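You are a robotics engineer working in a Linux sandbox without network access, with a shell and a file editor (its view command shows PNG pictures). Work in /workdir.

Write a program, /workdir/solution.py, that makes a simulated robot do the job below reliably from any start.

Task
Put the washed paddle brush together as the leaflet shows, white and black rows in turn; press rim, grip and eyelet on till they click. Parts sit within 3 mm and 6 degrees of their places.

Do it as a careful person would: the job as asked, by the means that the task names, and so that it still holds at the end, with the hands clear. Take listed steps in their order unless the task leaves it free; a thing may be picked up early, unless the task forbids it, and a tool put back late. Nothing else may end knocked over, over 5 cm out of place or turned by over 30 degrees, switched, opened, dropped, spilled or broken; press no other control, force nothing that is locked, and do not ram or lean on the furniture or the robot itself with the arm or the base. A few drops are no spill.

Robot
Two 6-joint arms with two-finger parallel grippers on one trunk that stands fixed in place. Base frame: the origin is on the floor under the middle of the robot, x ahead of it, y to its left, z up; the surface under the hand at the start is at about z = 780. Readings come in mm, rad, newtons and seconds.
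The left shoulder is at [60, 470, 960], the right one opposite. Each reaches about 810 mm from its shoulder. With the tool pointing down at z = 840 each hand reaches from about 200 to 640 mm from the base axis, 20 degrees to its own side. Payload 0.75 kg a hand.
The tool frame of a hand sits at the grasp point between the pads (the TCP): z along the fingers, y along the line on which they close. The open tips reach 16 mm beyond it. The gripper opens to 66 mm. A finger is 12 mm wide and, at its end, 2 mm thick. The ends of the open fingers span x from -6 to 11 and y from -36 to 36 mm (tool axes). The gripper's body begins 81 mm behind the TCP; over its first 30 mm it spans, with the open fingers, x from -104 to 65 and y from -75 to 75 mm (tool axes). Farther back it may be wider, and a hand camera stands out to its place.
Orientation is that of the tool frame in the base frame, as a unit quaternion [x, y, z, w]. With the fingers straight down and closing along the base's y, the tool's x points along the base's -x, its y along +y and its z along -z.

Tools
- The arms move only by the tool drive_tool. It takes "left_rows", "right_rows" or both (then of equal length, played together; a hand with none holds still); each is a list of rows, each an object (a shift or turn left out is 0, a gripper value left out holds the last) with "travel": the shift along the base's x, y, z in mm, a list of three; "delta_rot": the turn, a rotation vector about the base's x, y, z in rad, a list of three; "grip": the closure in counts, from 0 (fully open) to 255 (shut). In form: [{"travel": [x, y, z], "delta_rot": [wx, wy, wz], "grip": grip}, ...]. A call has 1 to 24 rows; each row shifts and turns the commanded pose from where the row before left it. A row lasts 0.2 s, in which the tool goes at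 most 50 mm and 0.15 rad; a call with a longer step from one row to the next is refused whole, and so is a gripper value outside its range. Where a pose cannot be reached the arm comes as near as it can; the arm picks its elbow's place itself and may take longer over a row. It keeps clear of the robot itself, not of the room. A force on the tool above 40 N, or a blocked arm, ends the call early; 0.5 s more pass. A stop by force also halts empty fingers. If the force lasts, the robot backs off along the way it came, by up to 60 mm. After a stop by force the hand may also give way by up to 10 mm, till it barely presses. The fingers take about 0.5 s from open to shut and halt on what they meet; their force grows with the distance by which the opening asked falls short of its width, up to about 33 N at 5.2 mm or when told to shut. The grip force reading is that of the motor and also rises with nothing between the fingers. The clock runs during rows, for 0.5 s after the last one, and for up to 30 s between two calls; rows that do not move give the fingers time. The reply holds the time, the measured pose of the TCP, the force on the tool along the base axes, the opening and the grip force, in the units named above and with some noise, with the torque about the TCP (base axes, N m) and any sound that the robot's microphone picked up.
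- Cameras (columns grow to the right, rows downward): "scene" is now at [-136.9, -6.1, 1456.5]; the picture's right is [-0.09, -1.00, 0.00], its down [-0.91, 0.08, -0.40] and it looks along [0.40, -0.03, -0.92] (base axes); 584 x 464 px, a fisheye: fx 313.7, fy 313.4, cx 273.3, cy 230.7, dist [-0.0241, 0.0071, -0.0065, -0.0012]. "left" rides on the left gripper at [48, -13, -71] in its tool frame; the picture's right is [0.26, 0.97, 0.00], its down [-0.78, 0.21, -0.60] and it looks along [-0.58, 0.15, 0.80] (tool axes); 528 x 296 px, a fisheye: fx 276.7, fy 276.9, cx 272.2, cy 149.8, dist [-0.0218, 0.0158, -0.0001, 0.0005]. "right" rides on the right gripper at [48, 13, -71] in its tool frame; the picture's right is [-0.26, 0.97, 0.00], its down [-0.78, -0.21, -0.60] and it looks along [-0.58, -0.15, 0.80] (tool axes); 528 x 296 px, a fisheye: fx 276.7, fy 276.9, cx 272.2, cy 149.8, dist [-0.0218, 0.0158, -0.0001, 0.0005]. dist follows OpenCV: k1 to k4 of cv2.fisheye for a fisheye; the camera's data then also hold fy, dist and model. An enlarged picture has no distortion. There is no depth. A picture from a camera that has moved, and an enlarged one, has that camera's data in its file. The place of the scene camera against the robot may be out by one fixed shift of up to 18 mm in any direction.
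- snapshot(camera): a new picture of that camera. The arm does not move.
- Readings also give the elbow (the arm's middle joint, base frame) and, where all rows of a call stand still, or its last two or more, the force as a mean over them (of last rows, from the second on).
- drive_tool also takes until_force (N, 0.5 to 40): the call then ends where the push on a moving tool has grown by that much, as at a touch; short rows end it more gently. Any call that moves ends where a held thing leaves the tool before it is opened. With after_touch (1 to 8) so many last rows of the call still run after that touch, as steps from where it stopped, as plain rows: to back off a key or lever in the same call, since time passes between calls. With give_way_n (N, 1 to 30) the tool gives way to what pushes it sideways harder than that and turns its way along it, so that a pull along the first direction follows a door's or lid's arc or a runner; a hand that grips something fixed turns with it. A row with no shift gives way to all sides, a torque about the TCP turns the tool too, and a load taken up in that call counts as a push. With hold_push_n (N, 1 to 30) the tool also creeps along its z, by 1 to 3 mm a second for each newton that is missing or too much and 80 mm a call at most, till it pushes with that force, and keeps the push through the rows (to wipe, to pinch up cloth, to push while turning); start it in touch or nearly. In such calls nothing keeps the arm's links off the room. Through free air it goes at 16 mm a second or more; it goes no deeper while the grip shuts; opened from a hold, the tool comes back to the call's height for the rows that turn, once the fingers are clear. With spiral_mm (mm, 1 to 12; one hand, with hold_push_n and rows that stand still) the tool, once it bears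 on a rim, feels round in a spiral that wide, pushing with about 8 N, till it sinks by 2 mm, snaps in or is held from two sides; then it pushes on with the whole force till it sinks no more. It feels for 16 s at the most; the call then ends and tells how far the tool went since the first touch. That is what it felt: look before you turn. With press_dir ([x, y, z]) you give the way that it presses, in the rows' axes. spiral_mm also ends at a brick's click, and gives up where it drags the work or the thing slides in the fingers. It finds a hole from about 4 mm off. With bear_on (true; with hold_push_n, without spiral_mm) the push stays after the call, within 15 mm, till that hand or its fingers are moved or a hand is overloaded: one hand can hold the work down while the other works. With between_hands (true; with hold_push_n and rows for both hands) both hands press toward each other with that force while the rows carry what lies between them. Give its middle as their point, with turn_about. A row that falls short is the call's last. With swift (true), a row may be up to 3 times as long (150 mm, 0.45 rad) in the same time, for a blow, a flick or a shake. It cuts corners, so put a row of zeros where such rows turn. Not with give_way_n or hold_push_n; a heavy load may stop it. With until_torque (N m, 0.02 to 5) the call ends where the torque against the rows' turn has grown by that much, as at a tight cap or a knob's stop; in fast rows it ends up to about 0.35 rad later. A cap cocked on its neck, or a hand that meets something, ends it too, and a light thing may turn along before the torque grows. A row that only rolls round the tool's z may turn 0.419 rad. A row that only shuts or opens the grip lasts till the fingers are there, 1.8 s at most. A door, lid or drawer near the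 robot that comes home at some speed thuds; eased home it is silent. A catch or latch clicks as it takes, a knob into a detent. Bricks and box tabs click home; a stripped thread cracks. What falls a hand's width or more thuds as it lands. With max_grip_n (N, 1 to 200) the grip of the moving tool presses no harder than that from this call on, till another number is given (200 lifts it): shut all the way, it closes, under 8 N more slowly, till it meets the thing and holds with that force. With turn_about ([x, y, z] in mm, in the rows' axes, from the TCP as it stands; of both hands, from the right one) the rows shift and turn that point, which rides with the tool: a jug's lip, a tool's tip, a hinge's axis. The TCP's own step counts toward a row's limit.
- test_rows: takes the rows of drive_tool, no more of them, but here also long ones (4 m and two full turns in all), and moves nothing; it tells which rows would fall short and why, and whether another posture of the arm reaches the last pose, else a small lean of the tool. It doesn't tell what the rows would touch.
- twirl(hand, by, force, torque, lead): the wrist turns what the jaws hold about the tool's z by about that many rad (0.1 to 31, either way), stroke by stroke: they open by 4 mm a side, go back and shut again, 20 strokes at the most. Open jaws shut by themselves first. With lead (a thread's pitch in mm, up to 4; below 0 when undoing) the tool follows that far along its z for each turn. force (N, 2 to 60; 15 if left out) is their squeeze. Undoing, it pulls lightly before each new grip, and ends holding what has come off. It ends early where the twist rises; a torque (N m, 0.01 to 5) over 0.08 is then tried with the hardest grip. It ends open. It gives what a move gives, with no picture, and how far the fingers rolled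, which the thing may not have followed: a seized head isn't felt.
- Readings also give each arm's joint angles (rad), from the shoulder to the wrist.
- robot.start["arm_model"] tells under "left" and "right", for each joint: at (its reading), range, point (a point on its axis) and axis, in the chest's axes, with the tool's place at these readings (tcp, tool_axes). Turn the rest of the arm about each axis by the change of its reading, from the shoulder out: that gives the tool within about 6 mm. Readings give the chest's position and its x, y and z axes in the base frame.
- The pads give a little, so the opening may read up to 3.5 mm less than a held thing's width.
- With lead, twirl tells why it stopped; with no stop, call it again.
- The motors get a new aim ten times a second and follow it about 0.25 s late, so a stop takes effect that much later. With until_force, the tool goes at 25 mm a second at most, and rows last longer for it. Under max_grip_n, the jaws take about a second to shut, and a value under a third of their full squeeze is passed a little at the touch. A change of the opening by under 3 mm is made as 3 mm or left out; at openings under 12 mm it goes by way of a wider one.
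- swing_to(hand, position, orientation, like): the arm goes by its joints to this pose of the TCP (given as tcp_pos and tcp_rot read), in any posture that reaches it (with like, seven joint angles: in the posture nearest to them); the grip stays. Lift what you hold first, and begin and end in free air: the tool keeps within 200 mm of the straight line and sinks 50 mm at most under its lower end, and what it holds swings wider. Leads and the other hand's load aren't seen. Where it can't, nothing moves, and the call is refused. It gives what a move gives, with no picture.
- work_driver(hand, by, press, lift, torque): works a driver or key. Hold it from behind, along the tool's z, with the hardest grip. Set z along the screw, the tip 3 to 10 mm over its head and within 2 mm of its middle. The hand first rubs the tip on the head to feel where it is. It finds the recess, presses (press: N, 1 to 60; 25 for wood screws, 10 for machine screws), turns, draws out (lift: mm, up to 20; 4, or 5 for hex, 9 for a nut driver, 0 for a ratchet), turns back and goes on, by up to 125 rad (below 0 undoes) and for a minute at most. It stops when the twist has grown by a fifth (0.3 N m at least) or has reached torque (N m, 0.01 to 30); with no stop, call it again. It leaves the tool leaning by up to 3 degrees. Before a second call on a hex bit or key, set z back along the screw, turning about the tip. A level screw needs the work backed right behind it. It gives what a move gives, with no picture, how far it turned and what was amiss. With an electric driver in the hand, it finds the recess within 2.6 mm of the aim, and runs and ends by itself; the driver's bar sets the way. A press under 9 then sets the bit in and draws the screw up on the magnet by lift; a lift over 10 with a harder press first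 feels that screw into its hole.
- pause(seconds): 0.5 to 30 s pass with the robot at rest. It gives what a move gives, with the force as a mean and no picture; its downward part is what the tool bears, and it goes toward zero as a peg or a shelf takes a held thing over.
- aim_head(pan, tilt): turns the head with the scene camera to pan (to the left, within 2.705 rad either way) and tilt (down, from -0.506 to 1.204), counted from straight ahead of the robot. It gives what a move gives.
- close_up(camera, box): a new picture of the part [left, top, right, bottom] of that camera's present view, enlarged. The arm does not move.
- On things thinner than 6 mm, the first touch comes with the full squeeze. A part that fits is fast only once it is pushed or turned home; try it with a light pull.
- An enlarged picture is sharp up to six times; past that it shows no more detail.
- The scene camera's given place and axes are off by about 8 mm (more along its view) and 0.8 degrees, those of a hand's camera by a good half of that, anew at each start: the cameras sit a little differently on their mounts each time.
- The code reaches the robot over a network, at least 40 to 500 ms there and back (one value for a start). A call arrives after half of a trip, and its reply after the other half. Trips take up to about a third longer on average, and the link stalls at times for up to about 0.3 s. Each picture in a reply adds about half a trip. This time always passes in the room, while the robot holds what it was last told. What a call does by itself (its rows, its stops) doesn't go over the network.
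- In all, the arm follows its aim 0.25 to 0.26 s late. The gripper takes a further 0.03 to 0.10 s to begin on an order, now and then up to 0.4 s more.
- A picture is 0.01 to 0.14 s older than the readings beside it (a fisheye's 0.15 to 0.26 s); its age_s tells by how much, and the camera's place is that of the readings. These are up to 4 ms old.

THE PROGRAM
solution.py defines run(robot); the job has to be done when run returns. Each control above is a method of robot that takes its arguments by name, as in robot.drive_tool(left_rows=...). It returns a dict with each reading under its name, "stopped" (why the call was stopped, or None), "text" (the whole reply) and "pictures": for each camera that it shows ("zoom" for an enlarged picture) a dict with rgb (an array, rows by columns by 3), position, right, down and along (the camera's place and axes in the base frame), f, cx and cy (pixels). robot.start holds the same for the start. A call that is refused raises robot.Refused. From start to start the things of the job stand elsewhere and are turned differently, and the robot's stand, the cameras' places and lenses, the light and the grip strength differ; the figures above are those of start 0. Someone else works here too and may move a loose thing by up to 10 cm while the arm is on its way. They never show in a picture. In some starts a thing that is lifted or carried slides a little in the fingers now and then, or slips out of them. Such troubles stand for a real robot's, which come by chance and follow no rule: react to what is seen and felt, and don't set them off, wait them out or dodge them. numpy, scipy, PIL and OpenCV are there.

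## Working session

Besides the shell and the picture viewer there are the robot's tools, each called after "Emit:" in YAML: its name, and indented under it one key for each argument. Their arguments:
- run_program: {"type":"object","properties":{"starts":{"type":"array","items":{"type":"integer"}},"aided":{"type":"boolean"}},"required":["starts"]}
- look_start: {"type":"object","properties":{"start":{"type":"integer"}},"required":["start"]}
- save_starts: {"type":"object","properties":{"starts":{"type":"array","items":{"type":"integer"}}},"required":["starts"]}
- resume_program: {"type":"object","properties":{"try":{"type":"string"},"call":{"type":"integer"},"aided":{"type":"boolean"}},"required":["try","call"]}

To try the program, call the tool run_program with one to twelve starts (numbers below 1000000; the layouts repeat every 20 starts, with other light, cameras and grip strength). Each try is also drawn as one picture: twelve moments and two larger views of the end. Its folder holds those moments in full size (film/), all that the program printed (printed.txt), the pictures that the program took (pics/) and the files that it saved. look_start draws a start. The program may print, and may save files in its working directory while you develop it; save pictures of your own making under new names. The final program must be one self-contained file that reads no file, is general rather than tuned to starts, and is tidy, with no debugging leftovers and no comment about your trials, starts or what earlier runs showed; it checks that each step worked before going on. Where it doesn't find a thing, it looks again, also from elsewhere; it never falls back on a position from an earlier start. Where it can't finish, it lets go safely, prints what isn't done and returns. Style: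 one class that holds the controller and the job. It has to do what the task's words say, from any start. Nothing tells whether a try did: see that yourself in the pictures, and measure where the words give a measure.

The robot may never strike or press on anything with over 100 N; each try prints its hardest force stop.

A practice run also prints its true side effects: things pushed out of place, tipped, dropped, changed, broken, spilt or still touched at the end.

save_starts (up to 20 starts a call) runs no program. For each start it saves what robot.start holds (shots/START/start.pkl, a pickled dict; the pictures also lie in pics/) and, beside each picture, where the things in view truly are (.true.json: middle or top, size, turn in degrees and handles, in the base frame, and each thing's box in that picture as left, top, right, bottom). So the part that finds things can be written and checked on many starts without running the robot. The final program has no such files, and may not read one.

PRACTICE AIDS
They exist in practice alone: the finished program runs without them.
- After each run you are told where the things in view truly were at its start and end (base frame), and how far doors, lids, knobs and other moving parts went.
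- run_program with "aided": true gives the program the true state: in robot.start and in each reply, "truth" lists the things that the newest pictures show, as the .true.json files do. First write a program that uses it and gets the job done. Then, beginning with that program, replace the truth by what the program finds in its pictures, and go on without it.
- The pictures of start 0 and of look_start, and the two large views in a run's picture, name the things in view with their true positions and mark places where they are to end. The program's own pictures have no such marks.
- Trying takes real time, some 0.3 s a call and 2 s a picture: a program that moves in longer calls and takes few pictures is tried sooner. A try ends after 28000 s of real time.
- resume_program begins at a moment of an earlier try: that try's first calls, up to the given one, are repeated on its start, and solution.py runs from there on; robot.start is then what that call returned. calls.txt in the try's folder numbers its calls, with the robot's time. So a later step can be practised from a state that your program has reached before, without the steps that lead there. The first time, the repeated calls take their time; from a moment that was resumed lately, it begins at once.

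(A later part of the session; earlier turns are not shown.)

```bash
cd /workdir; cat src/f_ctl.py
```

```text
# ---------------------------------------------------------------- the controller and the job

CRUISE = 78.0
LEVELS = (0, 8, 16, -13, -27)  # a thing may lie on the table, on other things, or on a lower top beside it

# Tolerances of a move and spreads of a look: three shifts in mm and three turns in rad.
FINE = np.array([0.22, 0.22, 1.6, 0.018, 0.018, 0.0055])
MEDIUM = np.array([0.7, 0.7, 0.7, 0.025, 0.025, 0.015])
ROUGH = np.array([3.0, 3.0, 6.0, 0.09, 0.09, 0.07])
FLAT = np.array([3.0, 3.0, 1.2, 0.004, 0.004, 0.07])
LOOSE = np.array([2.4, 2.4, 0.8, 0.004, 0.004, 0.02])
NEAR = np.array([1.2, 1.2, 0.5, 0.003, 0.003, 0.01])
TIGHT = np.array([0.5, 0.5, 0.3, 0.002, 0.002, 0.004])

# Spreads in the tool's axes: the pads leave a part free only in their own plane.
IN_HAND = np.array([1.0, 0.25, 0.8, 0.01, 0.025, 0.012])
SLID = np.array([4.0, 0.4, 4.0, 0.03, 0.15, 0.04])


class Trouble(Exception):
    """A step did not work. If a thing was missed, the trouble names it."""

    def __init__(self, message, missing=None):
        super().__init__(message)
        self.missing = missing


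class BrushAssembler:
    def __init__(self, robot):
        self.robot, self.reply = robot, robot.start
        self.arms = [make_arm(robot.start, name) for name in ("left", "right")]
        self.rack, self.board = make_thing("rack", rack_shape()), make_thing("board", board_shape())
        self.body, self.parts, self.fitted = make_body(), make_parts(), []
        self.rows = [part for part in self.parts if part.name.startswith("row")]
        self.casts = {camera: np.zeros((1, 3)) for camera in ("scene", "left", "right")}
        self.clicks = 0
        self.resting = False
        self.bare, self.leaflet = None, frame(x=AREA[0] + AREA_SIZE[0])

    @property
    def things(self):
        """All that lies about: the parts that are fitted have become one with the body."""
        return [thing for thing in (self.body, self.rack, self.board, *self.parts) if thing.pose is not None]

    def move_thing(self, thing, pose):
        thing.pose = pose
        for other in self.parts:
            if other.host is thing:
                other.pose = pose @ other.seat

    def intrusion(self, poses, points):
        """How far points that ride with poses come into the room that is kept clear in front of the leaflet."""
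        x, y, z, one = inv(self.leaflet)
        depth = (x - LEAFLET_SLOPE * z + 12 * one) @ poses @ np.c_[points, np.ones(len(points))].T
        beside = np.abs(y @ poses @ np.c_[points, np.ones(len(points))].T) > LEAFLET_WIDTH / 2 + 12
        return np.where(beside, -100, depth).max(-1)

    def reach_cost(self, arm, poses):
        depth = self.intrusion(poses, BULK)
        return strain(arm, poses) + np.where(depth < 6, 0.15 * (depth + 15).clip(min=0), np.inf)

    def neighbours(self, thing, margin):
        return [other for other in self.things if other is not thing and
                norm(middle_of(other) - middle_of(thing)) < radius_of(other) + radius_of(thing) + margin]

    # ------------------------------------------------------------ readings and moves

    def call(self, control, **arguments):
        """Uses a control, keeping its readings and counting the clicks that it hears."""
        reply = getattr(self.robot, control)(**arguments)
        if "left_tcp_pos" in reply:
            self.reply, self.resting = reply, control == "pause"
        heard = [line for line in reply["text"].splitlines() if line.startswith("heard")]
        self.clicks += any("snap" in line or "click" in line for line in heard)
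        return reply

    def rest(self):
        """The joints creep on for a moment after a move, and a picture is older than its readings."""
        if not self.resting:
            self.call("pause", seconds=0.6)

    def joints(self, arm):
        return np.array(self.reply[arm.name + "_joint angles"])[JOINTS] * arm.signs

    def gap(self, arm):
        return self.reply[arm.name + "_finger_gap"]

    def pose(self, arm):
        return tool_at(arm, self.joints(arm), self.reply[arm.name + "_tcp_pos"], arm.bias)

    def set_aim(self, arm, aim):
        """Commands these joint angles exactly."""
        pose = forward(arm, aim)
        self.call("swing_to", hand=arm.name, position=(pose[:3, 3] - arm.shift).tolist(),
                  orientation=Rotation.from_matrix(pose[:3, :3]).as_quat().tolist(),
                  like=np.insert(aim * arm.signs, 2, 0).tolist())
        arm.aim = self.joints(arm) if self.reply["stopped"] else aim

    def drive(self, arm, aims, gap=None):
        """Plays a series of commanded joint angles. False if the call was stopped."""
        rows, last = [], forward(arm, arm.aim)
        shut = {} if gap is None else {"grip": int(np.clip(round(255 - gap * 3.86), 0, 255))}
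        for aim in aims:
            pose = forward(arm, aim)
            step = pose_error(last, pose)
            count = int(max(norm(step[:3]) / 49, norm(step[3:]) / 0.148)) + 1
            rows += [{"travel": (step[:3] / count).tolist(), "delta_rot": (step[3:] / count).tolist(), **shut}] * count
            last = pose
        for first in range(0, len(rows), 24):
            self.call("drive_tool", **{arm.name + "_rows": rows[first:first + 24]})
            if self.reply["stopped"]:
                arm.aim = self.joints(arm)
                return False
        arm.aim = aims[-1]
        return True

    def path_aims(self, arm, goals, stride):
        """The commands for straight moves, and the joint angles at their end."""
        q, aims = self.joints(arm), []
        bulk = np.vstack([BULK, apply(arm.in_hand, arm.held.shape.corners)]) if arm.held else BULK
        for goal in goals:
            path = straight_path(arm, q + arm.bias, goal + arm.bias, stride, lambda poses: self.intrusion(poses, bulk))
            for point in path - arm.bias:
                heading = np.clip((point - q) / 0.001, -1, 1)
                if not aims:
                    aims.append(command(arm, q, 0.8 * heading))
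                aims.append(command(arm, point, heading))
                q = point
        return aims

    def solve(self, arm, pose):
        q = inverse(arm, pose)
        if q is None:
            raise Trouble("a pose is out of reach")
        return q - arm.bias

    def travel(self, arm, *poses, stride=42, gap=None):
        """Straight moves through free air."""
        if not self.drive(arm, self.path_aims(arm, [self.solve(arm, pose) for pose in poses], stride), gap):
            raise Trouble("a move was stopped: " + self.reply["stopped"])

    def come_to_rest(self, arm, goal, used):
        """Backs the used joints off and runs them up to the goal, while the others stay."""
        still = command(arm, self.joints(arm), 0)
        self.set_aim(arm, np.where(used, command(arm, goal - APPROACH * RUN_UP, -APPROACH), still))
        self.set_aim(arm, np.where(used, command(arm, goal, APPROACH) + arm.lead, still))
        self.rest()
        arm.lead = np.clip(arm.lead + 0.25 * used * (goal - self.joints(arm)), -0.008, 0.008)

    def arrive(self, arm, pose):
        """Comes down onto a pose with all joints."""
        goal = self.solve(arm, pose)
        if not self.drive(arm, self.path_aims(arm, [goal - APPROACH * RUN_UP], 10)):
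            raise Trouble("a move was stopped: " + self.reply["stopped"])
        self.set_aim(arm, command(arm, goal, APPROACH) + arm.lead)

    def settle(self, arm, goal, point, tolerance, hover=0.0, tries=16):
        """Brings a point of the tool onto its place in the goal, or so far above that the shoulder alone drops it there."""
        self.rest()
        for attempt in range(tries + 1):
            q, pose = self.joints(arm), self.pose(arm) @ frame(*point)
            slopes, error = jacobian(arm, q + arm.bias, pose[:3, 3]), pose_error(pose, goal @ frame(*point))
            if hover:
                slant = slopes[:, 1] / slopes[2, 1] * (np.arange(6) != 2)
                slopes, error = slopes - np.outer(slant, slopes[2]), error - slant * error[2]
                error[2] += hover
            error, slopes = error / tolerance, slopes / tolerance[:, None]
            if norm(error) < 1.3 + 0.07 * attempt or attempt == tries:
                return attempt
            step, used = joint_step(slopes, error)
            self.come_to_rest(arm, q + step, used)

    def sink(self, arm, height, point):
        """Lowers a point of the tool to a height by the shoulder alone, which only presses lightly if it is blocked."""
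        q, place = self.joints(arm), apply(self.pose(arm), point)
        shoulder, elbow = np.eye(6)[1:3]
        step = shoulder * (height - place[2]) / jacobian(arm, q + arm.bias, place)[2, 1]
        self.drive(arm, [command(arm, q + step * share, shoulder + brace * elbow) + shoulder * arm.lead
                         for share, brace in ((0.2, 0), (0.4, 0), (0.6, 0), (0.8, 0.4), (1, 0.7), (1, 0.7))])

    def press(self, arm, force, point):
        """Pushes straight down at a point of the tool, with the joints wound up in proportion."""
        q = self.joints(arm)
        slopes = jacobian(arm, q + arm.bias, apply(self.pose(arm), point))
        wind = -force * slopes[2] / STIFFNESS
        return self.drive(arm, [command(arm, q + wind * share, np.clip(wind / 0.01, -1, 1))
                                for share in (0.2, 0.4, 0.6, 0.8, 1, 1)])

    def relax(self, arm):
        self.drive(arm, [command(arm, self.joints(arm), 0)] * 2)

    def set_gap(self, arm, gap):
        self.drive(arm, [command(arm, self.joints(arm), 0)], gap)

    def within_reach(self, arm, pose, height):
        """The pose raised to a height, and drawn towards the shoulder as far as the arm needs it."""
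        pose = raised(pose, max(height - pose[2, 3], 0))
        inwards = frame(*unit((arm.shoulder - pose[:3, 3]) * [1, 1, 0]) * 5)
        for _ in range(12):
            if inverse(arm, pose) is not None:
                break
            pose = inwards @ pose
        return pose

    def rise(self, arm, height):
        """Straight up, slowly at first."""
        start = self.pose(arm)
        self.travel(arm, self.within_reach(arm, start, start[2, 3] + min(height, 12)), stride=4)
        if height > 12:
            self.travel(arm, self.within_reach(arm, start, start[2, 3] + height), stride=15)

    def go_to(self, arm, pose, gap=None):
        """To a pose by way of the cruising height, once the other arm is out of the way."""
        for other in self.arms:
            if other is not arm:
                self.park(other)
        self.cruise(arm, pose, gap)

    def cruise(self, arm, pose, gap=None):
        start, height = self.pose(arm), TABLE + CRUISE
        up = [self.within_reach(arm, start, height)] if start[2, 3] < height - 10 else []
        over = [self.within_reach(arm, pose, height)] if pose[2, 3] < height - 10 else []
        arm.parked = False
        self.travel(arm, *up, *over, pose, stride=30 if arm.held else 42, gap=gap)

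    def park(self, arm):
        if not arm.parked:
            pose = frame(280, np.copysign(450, arm.shoulder[1]), TABLE + 220) @ DOWN
            if arm.aim is not None:
                self.cruise(arm, pose)
            self.set_aim(arm, inverse(arm, pose))
            arm.parked = True

    # ------------------------------------------------------------ seeing with the hands

    def close_up(self, camera, lens, points):
        """An enlarged picture round points given in the camera's axes."""
        limit = np.array(lens["rgb"].shape[1::-1])
        where = fisheye_pixels(lens, points).clip(0, limit)
        low, high = np.maximum(where.min(0) - 10, 0), np.minimum(where.max(0) + 10, limit)
        reply = self.call("close_up", camera=camera, box=[int(value) for value in (*low, *high)])
        picture = reply["pictures"]["zoom"]
        self.casts[camera] = np.vstack([self.casts[camera], greys(picture["rgb"])])
        return make_view(picture, np.median(self.casts[camera], 0))

    def find_fingers(self, arm):
        """Finds where the camera truly sits from its picture of the open fingers."""
        self.rest()
        fingers, prior = finger_shape(self.gap(arm)), inv(arm.given_mount)
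        view = self.close_up(arm.name, arm.lens, apply(prior, fingers.edges[:, :3] * [1.5, 1.2, 1.3]))
        spread = np.array([5, 5, 5, 0.008, 0.008, 0.008])
        fit = max((fit_edges(view, fingers, prior, prior, spread, [], 5.0) for _ in range(3)),
                  key=lambda fit: fit.match)
        arm.mount = inv(fit.pose)
        return fit.match > 0.7

    def shoot(self, arm, thing, margin, within=np.inf):
        """A close-up of a thing, or of what of it lies within a distance of the tool."""
        self.rest()
        tool = self.pose(arm)
        if arm.held:
            arm.held.pose = tool @ arm.in_hand
        points = apply(thing.pose, thing.shape.edges[::2, :3])
        distance = norm(points - tool[:3, 3], axis=1)
        points = np.vstack([points[distance < max(within, distance.min() + 30)] + shift
                            for shift in grid((-margin, margin), (-margin, margin), 0)])
        if arm.held and within < np.inf:
            points = np.vstack([points, corners_of(arm.held)])
        camera = tool @ arm.mount
        points = apply(inv(camera), points)
        seen = in_picture(arm.lens, points, -15)
        view = self.close_up(arm.name, arm.lens, points[seen] if seen.any() else points)
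        view.pose = camera
        return view

    def screens(self, arm, view, thing=None):
        """The fingers, and what else may hide a thing from their camera, as solids in the camera's axes."""
        solids = [moved(inv(arm.mount), finger_shape(self.gap(arm)).solids, 0.6)]
        if thing and thing is not arm.held:
            solids += [moved(inv(view.pose) @ other.pose, other.shape.solids, 0.4) for other in self.neighbours(thing, 40)
                       if other is arm.held or (other.host or other).seen_by is arm and other is not thing.host]
        return np.vstack(solids)

    def fit(self, arm, view, thing, spread, prior=None):
        """Fits a thing in a hand's picture near where it is thought to be.

        The spread is in the base's axes, or in the tool's if the hand holds the thing.
        """
        shape, prior = thing.shape, thing.pose if prior is None else prior
        axes = (inv(self.pose(arm)) @ prior if thing is arm.held else prior)[:3, :3]
        if thing is arm.held and shape.colour == "red":
            shape = squashed(shape, (self.gap(arm) + 0.4) / (2 * shape.corners[:, 1].max()))
        screens = self.screens(arm, view, thing)
        fit = locate(view, shape, inv(view.pose) @ prior, np.sqrt(spread.reshape(2, 3) ** 2 @ axes ** 2).ravel(), screens)
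        fit.tint, fit.pose = tint(view, fit.pose, shape.inside, shape.colour, screens), view.pose @ fit.pose
        return fit

    def refit(self, arm, thing, spread):
        """Takes a picture, checks what the hand holds in it, and fits a thing that has been sighted."""
        view = self.shoot(arm, thing, spread[0] + 3, 180)
        if arm.held:
            self.check_held(arm, view)
        if thing.level is None:
            return view, self.fit(arm, view, thing, spread * [1, 1, 1.5, 3, 3, 1])
        firmness = 0.6 if arm.held else 1
        fit = self.fit(arm, view, thing, spread * [1, 1, *[firmness] * 3, 1], levelled(thing.pose, thing.level))
        if fit.match > 0.66:
            thing.level += (0.2 if arm.held else 1) * min(fit.share, 0.6) * (fit.pose[2, 3] - thing.level)
        return view, fit

    def look(self, arm, thing, spread):
        """Corrects the pose of a thing that has been sighted."""
        view, fit = self.refit(arm, thing, spread)
        if fit.share > 0.07:
            if fit.match < thing.sure - 0.2:
                thing.seen_by = None
                raise Trouble(f"the {thing.name} is not where it was")
            self.move_thing(thing, fit.pose)
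        return view

    def approach(self, arm, thing, goal, height, gap=None):
        """Goes to a height over a pose in a thing's frame, and makes sure that the thing is still there."""
        self.go_to(arm, self.within_reach(arm, thing.pose @ goal, (thing.pose @ goal)[2, 3] + height), gap)
        view, fit = self.refit(arm, thing, LOOSE)
        if fit.share > 0.07 and (fit.match < thing.sure or norm(fit.pose[:3, 3] - thing.pose[:3, 3]) > 6):
            before = thing.pose
            self.sight(arm, thing, thing.pose @ goal)
            if norm(thing.pose[:3, 3] - before[:3, 3]) > 15:
                raise Trouble(f"the {thing.name} has moved")
            self.go_to(arm, self.within_reach(arm, thing.pose @ goal, (thing.pose @ goal)[2, 3] + height), gap)
            return self.look(arm, thing, LOOSE)
        if fit.share > 0.07:
            self.move_thing(thing, fit.pose)
        return view

    def holding(self, arm):
        return arm.held is not None and self.gap(arm) > arm.width - 5

    def check_held(self, arm, view=None):
        """Measures how the part sits between the fingers, in case it has slid."""
        part = arm.held
        self.rest()
        if not self.holding(arm):
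            raise Trouble(f"the {part.name} has left the fingers")

        def fit(spread, in_hand):
            return self.fit(arm, view, part, spread, self.pose(arm) @ in_hand)

        best = view and fit(IN_HAND, arm.anchor)
        if not best or best.match < arm.held_match - 0.1 or best.share < 0.15:
            view = self.shoot(arm, part, 8)
            best, slid = fit(IN_HAND, arm.anchor), fit(SLID, arm.in_hand)
            has_slid = slid.match > best.match + 0.08 + 0.03 * norm(offset(best.pose, slid.pose)[:3])
            if has_slid or arm.held_match is None:
                best = slid if has_slid else best
                arm.anchor = inv(self.pose(arm)) @ best.pose
            arm.held_match = best.match
        if best.match < 0.35:
            raise Trouble(f"the {part.name} sits askew in the fingers")
        part.pose, arm.in_hand = best.pose, inv(self.pose(arm)) @ best.pose

    def vantage(self, arm, thing, tool, height, reach, last_eye=None):
        """A pose near the tool's next one from which the camera sees most of a thing and of the ground round it.

        Given the place of the last look, it is seen from another side.
        """
        points = apply(thing.pose, thing.shape.edges[:, :3])[::len(thing.shape.edges) // 60]
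        points += np.c_[RANDOM.uniform(-reach, reach, (len(points), 2)) * 0.6, np.zeros(len(points))]
        solids = finger_shape(self.gap(arm) if arm.held else 66).solids
        attitudes = [(0, tool[:3, :3])]
        if arm.held:
            solids = np.vstack([solids, moved(arm.in_hand, arm.held.shape.solids)])
        else:
            attitudes += [(0.1, tool_pose(yaw_of(tool) + 180, 0, 0, lean)[:3, :3]) for lean in (5, 25)]
        options = []
        for (cost, attitude), yaw, x, y, z in product(attitudes, range(-135, 181, 45), (-30, 10, 50, 110),
                                                      (0, -65, 65), (0, 40)):
            axes = spin(2, np.radians(yaw)) @ attitude
            tips = apply(frame(*middle_of(thing)[:2], TABLE + height, yaw_of(axes)), (x, y, z))
            options.append((cost + abs(yaw) / 200 + abs(y) / 200 + (z + abs(x - 10)) / 120, compose(tips - axes @ TIP, axes)))
        costs, poses = map(np.array, zip(*options))
        costs = costs + 0.3 * self.reach_cost(arm, poses)
        if last_eye is not None:
            rays = unit((poses @ arm.mount)[:, :3, 3] - middle_of(thing))
            costs += 12 * (0.55 - norm(rays - unit(last_eye - middle_of(thing)), axis=1)).clip(min=0)
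        best = np.inf, None
        for index in np.argsort(costs):
            if costs[index] >= best[0]:
                break
            local = apply(inv(poses[index]), points)
            seen = in_picture(arm.lens, apply(inv(arm.mount), local), 5) & ~hidden(local, arm.mount[:3, 3], solids)
            best = min(best, (costs[index] + 8 * (1 - seen.mean()), index))
        if best[1] is None:
            raise Trouble(f"the {thing.name} is too far to be looked at", thing)
        return poses[best[1]]

    def search(self, arm, view, thing, reach, level=None):
        """The best fit of a thing that lies in any way near where it is thought to be, flat if it can; or None."""
        screens, levels = self.screens(arm, view, thing), LEVELS if level is None else [level]
        found = [candidates(view, thing.shape, np.r_[middle_of(thing)[:2], TABLE + height], reach, screens)
                 for height in levels]
        free = ROUGH if level is None else np.r_[FLAT[:3], ROUGH[3:]]
        tries = [(0, free, pose) for _, pose in sorted(sum(found, []), key=lambda option: -option[0])[:3]]
        if arm.calibrated:
            tries += [(0.2 if thing in (self.body, self.rack) else 0.04, FLAT, pose) for _, pose in found[0][:2]]
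        fits = [(bonus, self.fit(arm, view, thing, spread, like(thing.shape, pose, thing.pose)))
                for bonus, spread, pose in tries]
        taken = ([self.body.pose @ row.seat for row in self.rows if row in self.fitted]
                 + [part.pose for part in self.parts if part.host or part.name == "grip"]) if thing in self.rows else []
        fits = [(bonus + fit.match, fit) for bonus, fit in fits
                if fit.match > thing.sure - 0.07 and fit.share > 0.15 and fit.tint > -0.1
                and all(norm(offset(pose, fit.pose)[:3] / [35, 9, 12]) > 1 for pose in taken)]
        return max(fits, key=lambda option: option[0], default=(0, None))[1]

    def sight(self, arm, thing, tool):
        """Goes and finds a thing with the hand's camera; if it is not there, looks for it from higher up."""
        for height, reach in ((62, 40), (170, 130), (62, 30)):
            self.go_to(arm, self.vantage(arm, thing, tool, height, reach), None if arm.held else 66)
            view = self.shoot(arm, thing, reach)
            fit = self.search(arm, view, thing, reach)
            if fit and reach > 100:
                self.move_thing(thing, fit.pose)
            elif fit:
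                if radius_of(thing) < 40:
                    view, fit = self.second_sight(arm, view, thing, tool, fit)
                if fit:
                    return self.adopt(arm, view, thing, fit.pose)
            elif reach != 40:
                break
        raise Trouble(f"the {thing.name} was not found", thing)

    def second_sight(self, arm, first, thing, tool, fit):
        """One picture does not tell how far off a small thing is: looks again from another side."""
        before, thing.pose = thing.pose, fit.pose
        self.go_to(arm, self.vantage(arm, thing, tool, 62, 15, first.pose[:3, 3]))
        view = self.shoot(arm, thing, 22)
        fit, middles = self.search(arm, view, thing, 25), [middle_of(thing)]
        if fit:
            thing.pose = fit.pose
            point, miss = meeting(np.array([first.pose[:3, 3], view.pose[:3, 3]]), [*middles, middle_of(thing)])
            rest = min(thing.shape.rests, key=lambda rest: abs(rest[2, 2] - fit.pose[2, 2]))
            level = point[2] - apply(rest, thing.shape.corners.mean(0))[2] - TABLE
            fit = self.search(arm, view, thing, 20, level) if miss < 4 and -45 < level < 35 else None
        thing.pose = before
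        return view, fit

    def realign(self, arm, shift):
        """Makes an arm agree with the view from the head, from which its sightings are out by a shift."""
        back = frame(*-shift[:2])
        arm.shift, arm.shoulder = apply(back, arm.shift), apply(back, arm.shoulder)
        for thing in self.things:
            if thing.seen_by is arm and not thing.host:
                self.move_thing(thing, back @ thing.pose)

    def adopt(self, arm, view, thing, pose):
        """Takes over a sighting, with what it tells about the arm and about the things close by."""
        shift, fresh = (apply(pose, thing.shape.corners).mean(0) - middle_of(thing)) * [1, 1, 0], thing.surveyed
        self.place(arm, thing, pose)
        if fresh and (norm(shift) < (15 if arm.calibrated else 45) or norm(arm.shift - shift) < norm(arm.shift) - 15):
            self.realign(arm, shift)
            view.pose = frame(*-shift) @ view.pose
        for other in [] if arm.held else self.neighbours(thing, 15):
            edges = apply(inv(view.pose) @ other.pose, other.shape.edges[:, :3])
            if other.seen_by is not arm and not other.host and in_picture(arm.lens, edges, 0).any():
                flat = other in (self.body, self.rack, self.board) and arm.calibrated
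                fit = self.fit(arm, view, other, (FLAT if flat else ROUGH) * [2, 2, 1, 1, 1, 1])
                if fit.match > 0.6 and fit.share > (0.08 if other is self.board else 0.25) and fit.tint > 0:
                    self.move_thing(other, fit.pose)
                    other.seen_by = None

    def place(self, arm, thing, pose):
        self.move_thing(thing, pose)
        thing.seen_by, thing.surveyed, thing.level = arm, False, pose[2, 3] if tilt_of(pose) < 1.2 else None

    def calibrate(self, arm):
        """Learns the bias of an arm's joints by looking at one level thing from all sides."""
        circle = np.array([tool_pose(yaw, 15, 58, lean) for lean in (-15, 5, 25) for yaw in range(0, 360, 15)])
        options = [self.rack, self.body] + [part for part in self.parts if part.name == "rim"]
        thing = max(options, key=lambda thing: (strain(arm, frame(*middle_of(thing)[:2], TABLE) @ circle) < 3).mean()
                    - 0.2 * (thing is self.body))
        self.sight(arm, thing, frame(*middle_of(thing)) @ tool_pose(0, 0, 0, 10))
        sighted = middle_of(thing)
        poses = frame(*middle_of(thing)[:2], TABLE) @ circle
        costs, rolls, leans = self.reach_cost(arm, poses), postures(arm, poses)[0][:, 5], np.repeat([-1, 0, 1], 24)
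        mount, sightings, guess = arm.mount, [], levelled(thing.pose, TABLE + 8 * (thing.name == "rim"))
        for count, roll in enumerate(np.linspace(-2.4, 2.4, 8) * (np.sign(self.joints(arm)[5]) or 1)):
            self.go_to(arm, poses[np.argmin(0.3 * costs + 2 * np.abs(rolls + roll) + leans * (-1) ** count)])
            view = self.shoot(arm, thing, 15)
            fit = self.fit(arm, view, thing, ROUGH * (2 if len(sightings) < 2 else 0.7))
            if fit.match > 0.66:
                sightings.append((self.joints(arm), self.reply[arm.name + "_tcp_pos"], inv(view.pose) @ fit.pose))
                arm.bias, arm.mount, pose, errors = fit_arm(arm, mount, sightings, guess)
                self.place(arm, thing, pose)
        if len(sightings) < 5 or np.sum(errors < 5) < 5:
            arm.bias, arm.mount, thing.seen_by = np.zeros(6), mount, None
            return False
        arm.calibrated = True
        self.realign(arm, middle_of(thing) - sighted)
        return True
```

```bash
cd /workdir; cat src/e_parts.py dev/debug.py
```

```text
# ---------------------------------------------------------------- how the parts are held and where they go

DOWN = frame(pitch=180)
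ENDS, ALL_ROUND = (0, 180), range(0, 360, 30)
LEANS = range(-45, 46, 10)
MOVE_COST = 3.0
CLICK_TRAVEL = 1.3

# The underside of the gripper's body: its rail, the bracket behind it and the camera in front.
HAND = np.vstack([grid((-28, 28), range(-75, 76, 25), -81), grid(range(-104, -30, 19), (-28, 0, 28), -81),
                  grid((40, 64), (-24, 0, 24), -63)])

# The corners of the whole hand, from the fingertips to the wrist.
BULK = np.vstack([grid((4,), (-30, 30), 16), grid((-28, 28), (-75, 75), -81), grid((-104,), (-28, 28), -81),
                  grid((64,), (-24, 24), -63), grid((-42, 42), (-42, 42), -200)])


def tool_pose(yaw, back, height, lean, lift=4.0):
    """The tool with its tips at a height over the origin, set back towards its camera, and leaning away from it.

    Leaning tips are raised by up to lift; with no lift given, their lowest corners are what is placed.
    """
    point, lift = (TIP - [5 * np.sign(lean), 0, 0], 0) if lift is None else (TIP, lift * abs(np.sin(np.radians(lean))))
    return frame(yaw=yaw) @ frame(-back, 0, height + lift) @ DOWN @ frame(pitch=lean) @ frame(*-point)


def grasp_rows(places, yaws, height, ideal_lean=5, lift=4.0, rest=np.eye(4)):
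    """Tool poses in the frame of a part that lies in a rest, with their widths and costs.

    A place is x, set-back, width and cost.
    """
    return [(inv(rest) @ frame(x) @ tool_pose(yaw, back, height, lean, lift), width,
             cost + ((lean - ideal_lean) / (30 if lean > ideal_lean else 22)) ** 2)
            for x, back, width, cost in places for yaw in yaws for lean in LEANS]


def make_table(rows):
    poses, widths, costs = map(np.array, zip(*rows))
    return SimpleNamespace(poses=poses, widths=widths, costs=costs)


def make_thing(name, shape, grasps=None, home=None, yaws=ENDS, depth=0.0, presses=None, slack=1.0, sure=0.62):
    """A thing on the table. It goes home in the brush's frame at any of the yaws, entering depth above that.

    sure is the match of its edges that a good fit reaches.
    """
    return SimpleNamespace(
        name=name, shape=shape, grasps=grasps and make_table(grasps), presses=presses and make_table(presses),
        seats=None if home is None else np.array([home @ frame(yaw=yaw) for yaw in yaws]), depth=depth, slack=slack,
        sure=sure, pose=None, level=None, host=None, seat=None, seen_by=None, surveyed=False, absent=[],
        shunned=np.zeros(len(grasps or ())))


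def make_body():
    places = [(-72, 0, 23, 0), (-25, 0, 58, 1), (30, 0, 58, 3), (-120, 0, 27, 3), (-155, 0, 27, 5)]
    return make_thing("body", body_shape(), grasp_rows(places, ENDS, 2))


def make_row(slot):
    shape, by_pins = row_shape(slot % 2 == 0), [(0, 0, 34, 0)]
    grasps = grasp_rows(by_pins, (90, -90), 12.5, 12) + grasp_rows(by_pins, (90, -90), 0.5, 0, None, shape.rests[1])
    return make_thing(f"row {slot + 1}", shape, grasps, frame(SLOTS[slot], 0, 7.5, 90), depth=6.5, slack=1.6,
                      sure=0.52)


def make_parts():
    """The parts in the leaflet's order."""
    cushion = make_thing("cushion", cushion_shape(), grasp_rows([(0, 15, 50, 0), (0, 35, 50, 2)], ENDS, 4.5),
                         frame(z=4), depth=3)
    rim = make_thing("rim", rim_shape(), grasp_rows([(0, 10, 58, 0), (0, 30, 58, 2)], ENDS, 3), frame(z=7), depth=7,
                     presses=grasp_rows([(0, 0, 45, 0), (0, 18, 45, 3)], ENDS, 10, 0, None))
    grip = make_thing("grip", grip_shape(), grasp_rows([(0, 0, 15, 0), (0, 20, 15, 1.5)], ENDS, 5.5),
                      frame(GROOVE_X, 0, 6.7), depth=4.3,
                      presses=grasp_rows([(0, 0, 0, 0), (0, 12, 0, 3)], ALL_ROUND, 11.7, 0, None))
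    shape = eyelet_shape()
    grasps = (grasp_rows([(0, 0, 17.5, 0)], ALL_ROUND, 10.3, 10, 1)
              + grasp_rows([(5, 0, 17.5, 0)], ENDS, 6, 0, 1, shape.rests[1]))
    eyelet = make_thing("eyelet", shape, grasps, frame(HOLE_X, 0, 1), ALL_ROUND, depth=10, sure=0.52,
                        presses=grasp_rows([(0, 0, 10, 0)], ALL_ROUND, 15.5, 0, None))
    return [cushion, *map(make_row, (0, 2, 4, 6, 1, 3, 5)), rim, grip, eyelet]


def opening_for(width):
    return np.minimum(width + np.where(width < 30, 16, 13), 66)


def corners_of(thing):
    return apply(thing.pose, thing.shape.corners)


def middle_of(thing):
    return corners_of(thing).mean(0)


def radius_of(thing):
    return norm(thing.shape.corners[:, :2] - thing.shape.corners[:, :2].mean(0), axis=1).max()


def footprint(thing, grow=0.0):
    """A thing's outline in the cells of the table's map."""
    corners = thing.shape.corners + grow * np.sign(thing.shape.corners - thing.shape.corners.mean(0))
    return cv2.convexHull((apply(thing.pose, corners)[:, :2] - AREA)[:, ::-1].astype(np.int32))


def canted(grasps):
    """Each grasp upright and canted to either side, with the cost of that: a loose part turns with the pads."""
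    shares = np.array([0, -0.5, 0.5, -1, 1])
    angles = shares[:, None] * np.arcsin(7 / opening_for(grasps.widths))
    cants = np.array([[compose((0, 0, -2 * abs(share)), spin(0, angle)) for angle in row]
                      for share, row in zip(shares, angles)])
    return grasps.poses @ frame(*TIP) @ cants @ frame(*-TIP), 3 * np.abs(shares)[:, None]


def distance_to(thing, points):
    """How far points are from a thing, up to 10 mm."""
    local, distance = apply(inv(thing.pose), points), np.full(points.shape[:-1], 10.0)
    near = ((local > thing.shape.corners.min(0) - 10) & (local < thing.shape.corners.max(0) + [10, 10, 30])).all(-1)
    solids = thing.shape.solids
    distance[near] = (solids[..., :3] @ local[near].T + solids[..., 3:]).max(1).min(0).clip(max=10)
    return distance


def standing_out(part, seat):
    """How far the highest corner of a part's foot is above a seat."""
    return apply(inv(seat) @ part.pose, part.shape.corners[::2] * [0.9, 0.9, 1])[:, 2].max()


def clearance(part, seat):
    """How far the lowest corner of a part's foot is above a seat."""
    return apply(inv(seat) @ part.pose, part.shape.corners[::2] * [0.9, 0.9, 1])[:, 2].min()


def overlaps(thing, other):
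    """Whether a thing lies on another, or against it."""
    points = apply(thing.pose, thing.shape.edges[:, :3])
    points[:, 2] = other.pose[2, 3] + 3
    return distance_to(other, points).min() < 2.5


def ferried(costs, there):
    """Costs by arm and grasp if a thing may be set down and taken anew, given those of holding it at each spot."""
    by_spot = (costs[:, None] + there).min((0, 2)) + MOVE_COST
    return np.minimum(costs, (by_spot[:, None] + there).min(1, initial=np.inf)), by_spot


def crowding(poses, widths, obstacles, floor):
    """The cost of having the hand at poses, shut to widths and opened from them, among obstacles on a floor."""
    def placed(points):
        return points @ poses[:, :3, :3].transpose(0, 2, 1) + poses[:, None, :3, 3]

    up, across, outer, side, wide = (values.ravel() for values in np.meshgrid(
        [0, 4, 9, 15, 24, 36], np.linspace(0, 1, 5), [0, 1], [-1, 1], [False, True]))
    gaps = np.where(wide, opening_for(widths)[:, None], widths[:, None])
    fingers = placed(np.stack(np.broadcast_arrays(
        across * (9.9 + 0.548 * up) - 1 - 0.37 * up,
        side * (gaps / 2 + 0.098 * up + outer * (1.7 + 0.351 * up)), 16 - up), -1))
    hand = placed(HAND)
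    room = np.minimum(fingers[..., 2].min(1) - floor + 2, hand[..., 2].min(1) - floor - 8)
    for thing in obstacles:
        room = np.minimum(room, np.minimum(distance_to(thing, fingers).min(1), 2 * distance_to(thing, hand).min(1) - 12))
    cost = 6 * np.exp(-room.clip(min=-3) / 1.5) + 0.05 * (48 + floor - hand[..., 2].min(1)).clip(min=0)
    return np.where(room > -3, cost, np.inf)

import pickle as _pk, sys as _sys, traceback as _tb, time as _time
np.set_printoptions(suppress=True,linewidth=170,precision=1)
def fmt(o):return np.r_[o[:3],np.degrees(o[3:])]
def xyw(T):return '(%.0f %.0f %.0f y%.0f t%.0f)'%(*T[:3,3],yaw_of(T),tilt_of(T))
KEYS=(('brush body','body',frame(60.5)),('cushion','cushion',frame()),('brush rim','rim',frame()),('handle grip','grip',frame()),('eyelet','eyelet',frame()),('drying rack','rack',frame()),('board','board',frame()))
class Dbg(BrushAssembler):
    def __init__(s,robot):
        s.log=open('log.txt','w');s.ntrouble=0;s.nview=0;s.nfit=0;s.fits=[];s.ncall=0;s.truth={};s.nsurvey=0;s.settles=[];s.moves=[];s.last=[];s.sunk=False
        super().__init__(robot)
    def say(s,*a):print('%.0f'%s.reply['time_s'],*a,file=s.log,flush=True)
    def note(s,t):s.ntrouble+=1;s.say('TROUBLE',t,'call',s.ncall);super().note(t)
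    def call(s,c,**k):
        if s.ncall>1500 or s.ntrouble>6:raise SystemError('cut off')
        r=super().call(c,**k);s.ncall+=1
        for t in r.get('truth',[]):s.truth[t['name'] if 'row' not in t['name'] and 'hairb' not in t['name'] else (t['name'],round(t['centre'][1]/20))]=t
        s.last=r.get('truth') or s.last
        extra=[l for l in r['text'].split('\n') if l.startswith('heard')]
        if extra or r['stopped']:s.say('   !',_sys._getframe(2).f_code.co_name,r['stopped'],extra)
        return r
    def close_up(s,*a):
        v=super().close_up(*a);s.nview+=1;v.n=s.nview;cv2.imwrite('view%03d.jpg'%v.n,v.rgb[...,::-1],[1,95]);return v
    def settle(s,arm,goal,point,tol,hover=0.,**k):
        n=super().settle(arm,goal,point,tol,hover,**k);s.settles.append(n);s.say('   settle',n,fmt(pose_error(s.pose(arm)@frame(*point),goal@frame(*point))));return n
    def fit(s,arm,view,thing,spread,prior=None):
        global locate
        L=locate;got=[]
        def spy(*a,**kw):
            f=L(*a,**kw);got.append((a,f.pose.copy()));return f
        locate=spy
        try:fit=super().fit(arm,view,thing,spread,prior)
        finally:locate=L
        (v,sh,pr,sp,scr),T=got[-1];s.nfit+=1
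        s.say('   fit',s.nfit,_sys._getframe(1).f_code.co_name[:5],thing.name,'%.2f %.2f %.1f'%(fit.match,fit.share,fit.tint),fmt(offset(thing.pose,fit.pose)),'z%.1f'%fit.pose[2,3],s.tr(thing))
        s.fits.append(dict(n=s.nfit,view=view.n,name=thing.name,f=v.f,centre=v.centre,cam=v.pose,shape=sh,prior=pr,spread=sp,screens=scr.astype('f4'),pose=T,match=fit.match,share=fit.share,q=s.joints(arm),bias=arm.bias.copy(),mount=arm.mount,arm=arm.name,tcp=s.reply[arm.name+'_tcp_pos'],held=arm.held and arm.held.name,who=_sys._getframe(1).f_code.co_name,time=s.reply['time_s']))
        return fit
    def pick(s,arm,thing,i):
        G=thing.grasps.poses[i];s.say('PICK',arm.name,thing.name,xyw(thing.pose),'grasp',i,'lean',i%10*10-45,'stretch %.0f'%postures(arm,thing.pose@G)[1],'call',s.ncall)
        super().pick(arm,thing,i);s.say(' held',s.gap(arm),fmt(offset(inv(G),arm.in_hand)))
    def put(s,arm,spot):
        t=arm.held;s.say('PUT',t.name,xyw(spot));super().put(arm,spot);s.say(' put',fmt(offset(spot,t.pose)))
    def insert(s,arm,host,seat):
        s.say('INSERT',arm.held.name,xyw(host.pose),'stretch %.0f'%postures(arm,host.pose@seat@inv(arm.in_hand))[1],'call',s.ncall);s.target=host,seat;super().insert(arm,host,seat)
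    def sink(s,arm,h,p):
        super().sink(arm,h,p);s.sunk=True;who=_sys._getframe(1).f_code.co_name
        s.say(' sunk',who,fmt(offset(s.target[0].pose@s.target[1],s.pose(arm)@arm.in_hand)) if who=='insert' else '%.1f'%(apply(s.pose(arm),p)[2]-h),s.reply[arm.name+'_ft_force'][2])
    def press(s,arm,f,p):
        a=apply(s.pose(arm),p);super().press(arm,f,p);s.say(' press',f,apply(s.pose(arm),p)-a,s.reply[arm.name+'_ft_force'])
    def inspect(s,arm,part):
        try:return super().inspect(arm,part)
        finally:
            seat=s.body.pose@min(part.seats,key=lambda seat:norm(offset(s.body.pose@seat,part.pose)[3:]));s.say(' seat',part.name,fmt(offset(seat,part.pose)),'out %.1f'%standing_out(part,seat),s.tr(part))
    def tr(s,t):
        k=[k for k,n,_ in KEYS if n==t.name];c=[x for x in s.last if (k[0] if k else 'row') in x['name']]
        if not c:return ''
        x=min(c,key=lambda x:norm(middle_of(t)-x['centre']));return 'T(%.0f %.0f %.0f y%.0f)'%(*x['centre'],x.get('yaw',0))
    def look(s,arm,thing,spread):
        v=super().look(arm,thing,spread)
        if arm.held and spread is LOOSE and s.sunk:s.say(' contact',fmt(offset(s.target[0].pose@s.target[1],arm.held.pose)),'out %.1f'%standing_out(arm.held,s.target[0].pose@s.target[1]),s.tr(arm.held))
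        s.sunk=False;return v
    def work_spot(s,parts):
        t=_time.time();r=super().work_spot(parts);s.say('SPOT',None if r is None else xyw(r),'%.0fs'%(_time.time()-t));return r
    def overview(s):
        v=super().overview();s.nsurvey+=1;cv2.imwrite('over%d.png'%s.nsurvey,v.rgb[...,::-1].round().astype('u1'));_pk.dump((v.f,v.centre,v.pose,s.truth),open('over%d.pkl'%s.nsurvey,'wb'));return v
    def calibrate(s,arm):
        r=super().calibrate(arm);s.say('CAL',arm.name,r,(arm.bias*1e3).round(),arm.shift,'call',s.ncall);return r
    def come_to_rest(s,arm,goal,used):
        q=s.joints(arm);super().come_to_rest(arm,goal,used);q1=s.joints(arm);s.moves.append((arm.name,q,goal,used,q1,arm.lead.copy()))
    def survey(s,things):
        super().survey(things);s.say('SURVEY',[t.name+xyw(t.pose) for t in things],'call',s.ncall)
    def sort_rows(s):
        r=super().sort_rows();s.say('ROWS',r,[int(round((x.pose[1,3]-s.rack.pose[1,3])/27)) for x in s.rows],'call',s.ncall);return r
    def check_rows(s):
        r=super().check_rows();s.say('CHECK',[p.name for p in s.parts]);return r
    def feel_depth(s,arm,e):s.say(' early %.1f'%e);super().feel_depth(arm,e)
    def second_sight(s,*a):
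        v,f=super().second_sight(*a);s.say(' second',f and xyw(f.pose));return v,f
    def dump(s):_pk.dump((s.moves,s.fits),open('dump.pkl','wb'))
def run(robot):
    b=Dbg(robot)
    try:b.assemble();print('done',np.mean(b.settles).round(1))
    except Exception: b.say(_tb.format_exc());print(_tb.format_exc()[-160:])
    b.dump()
```

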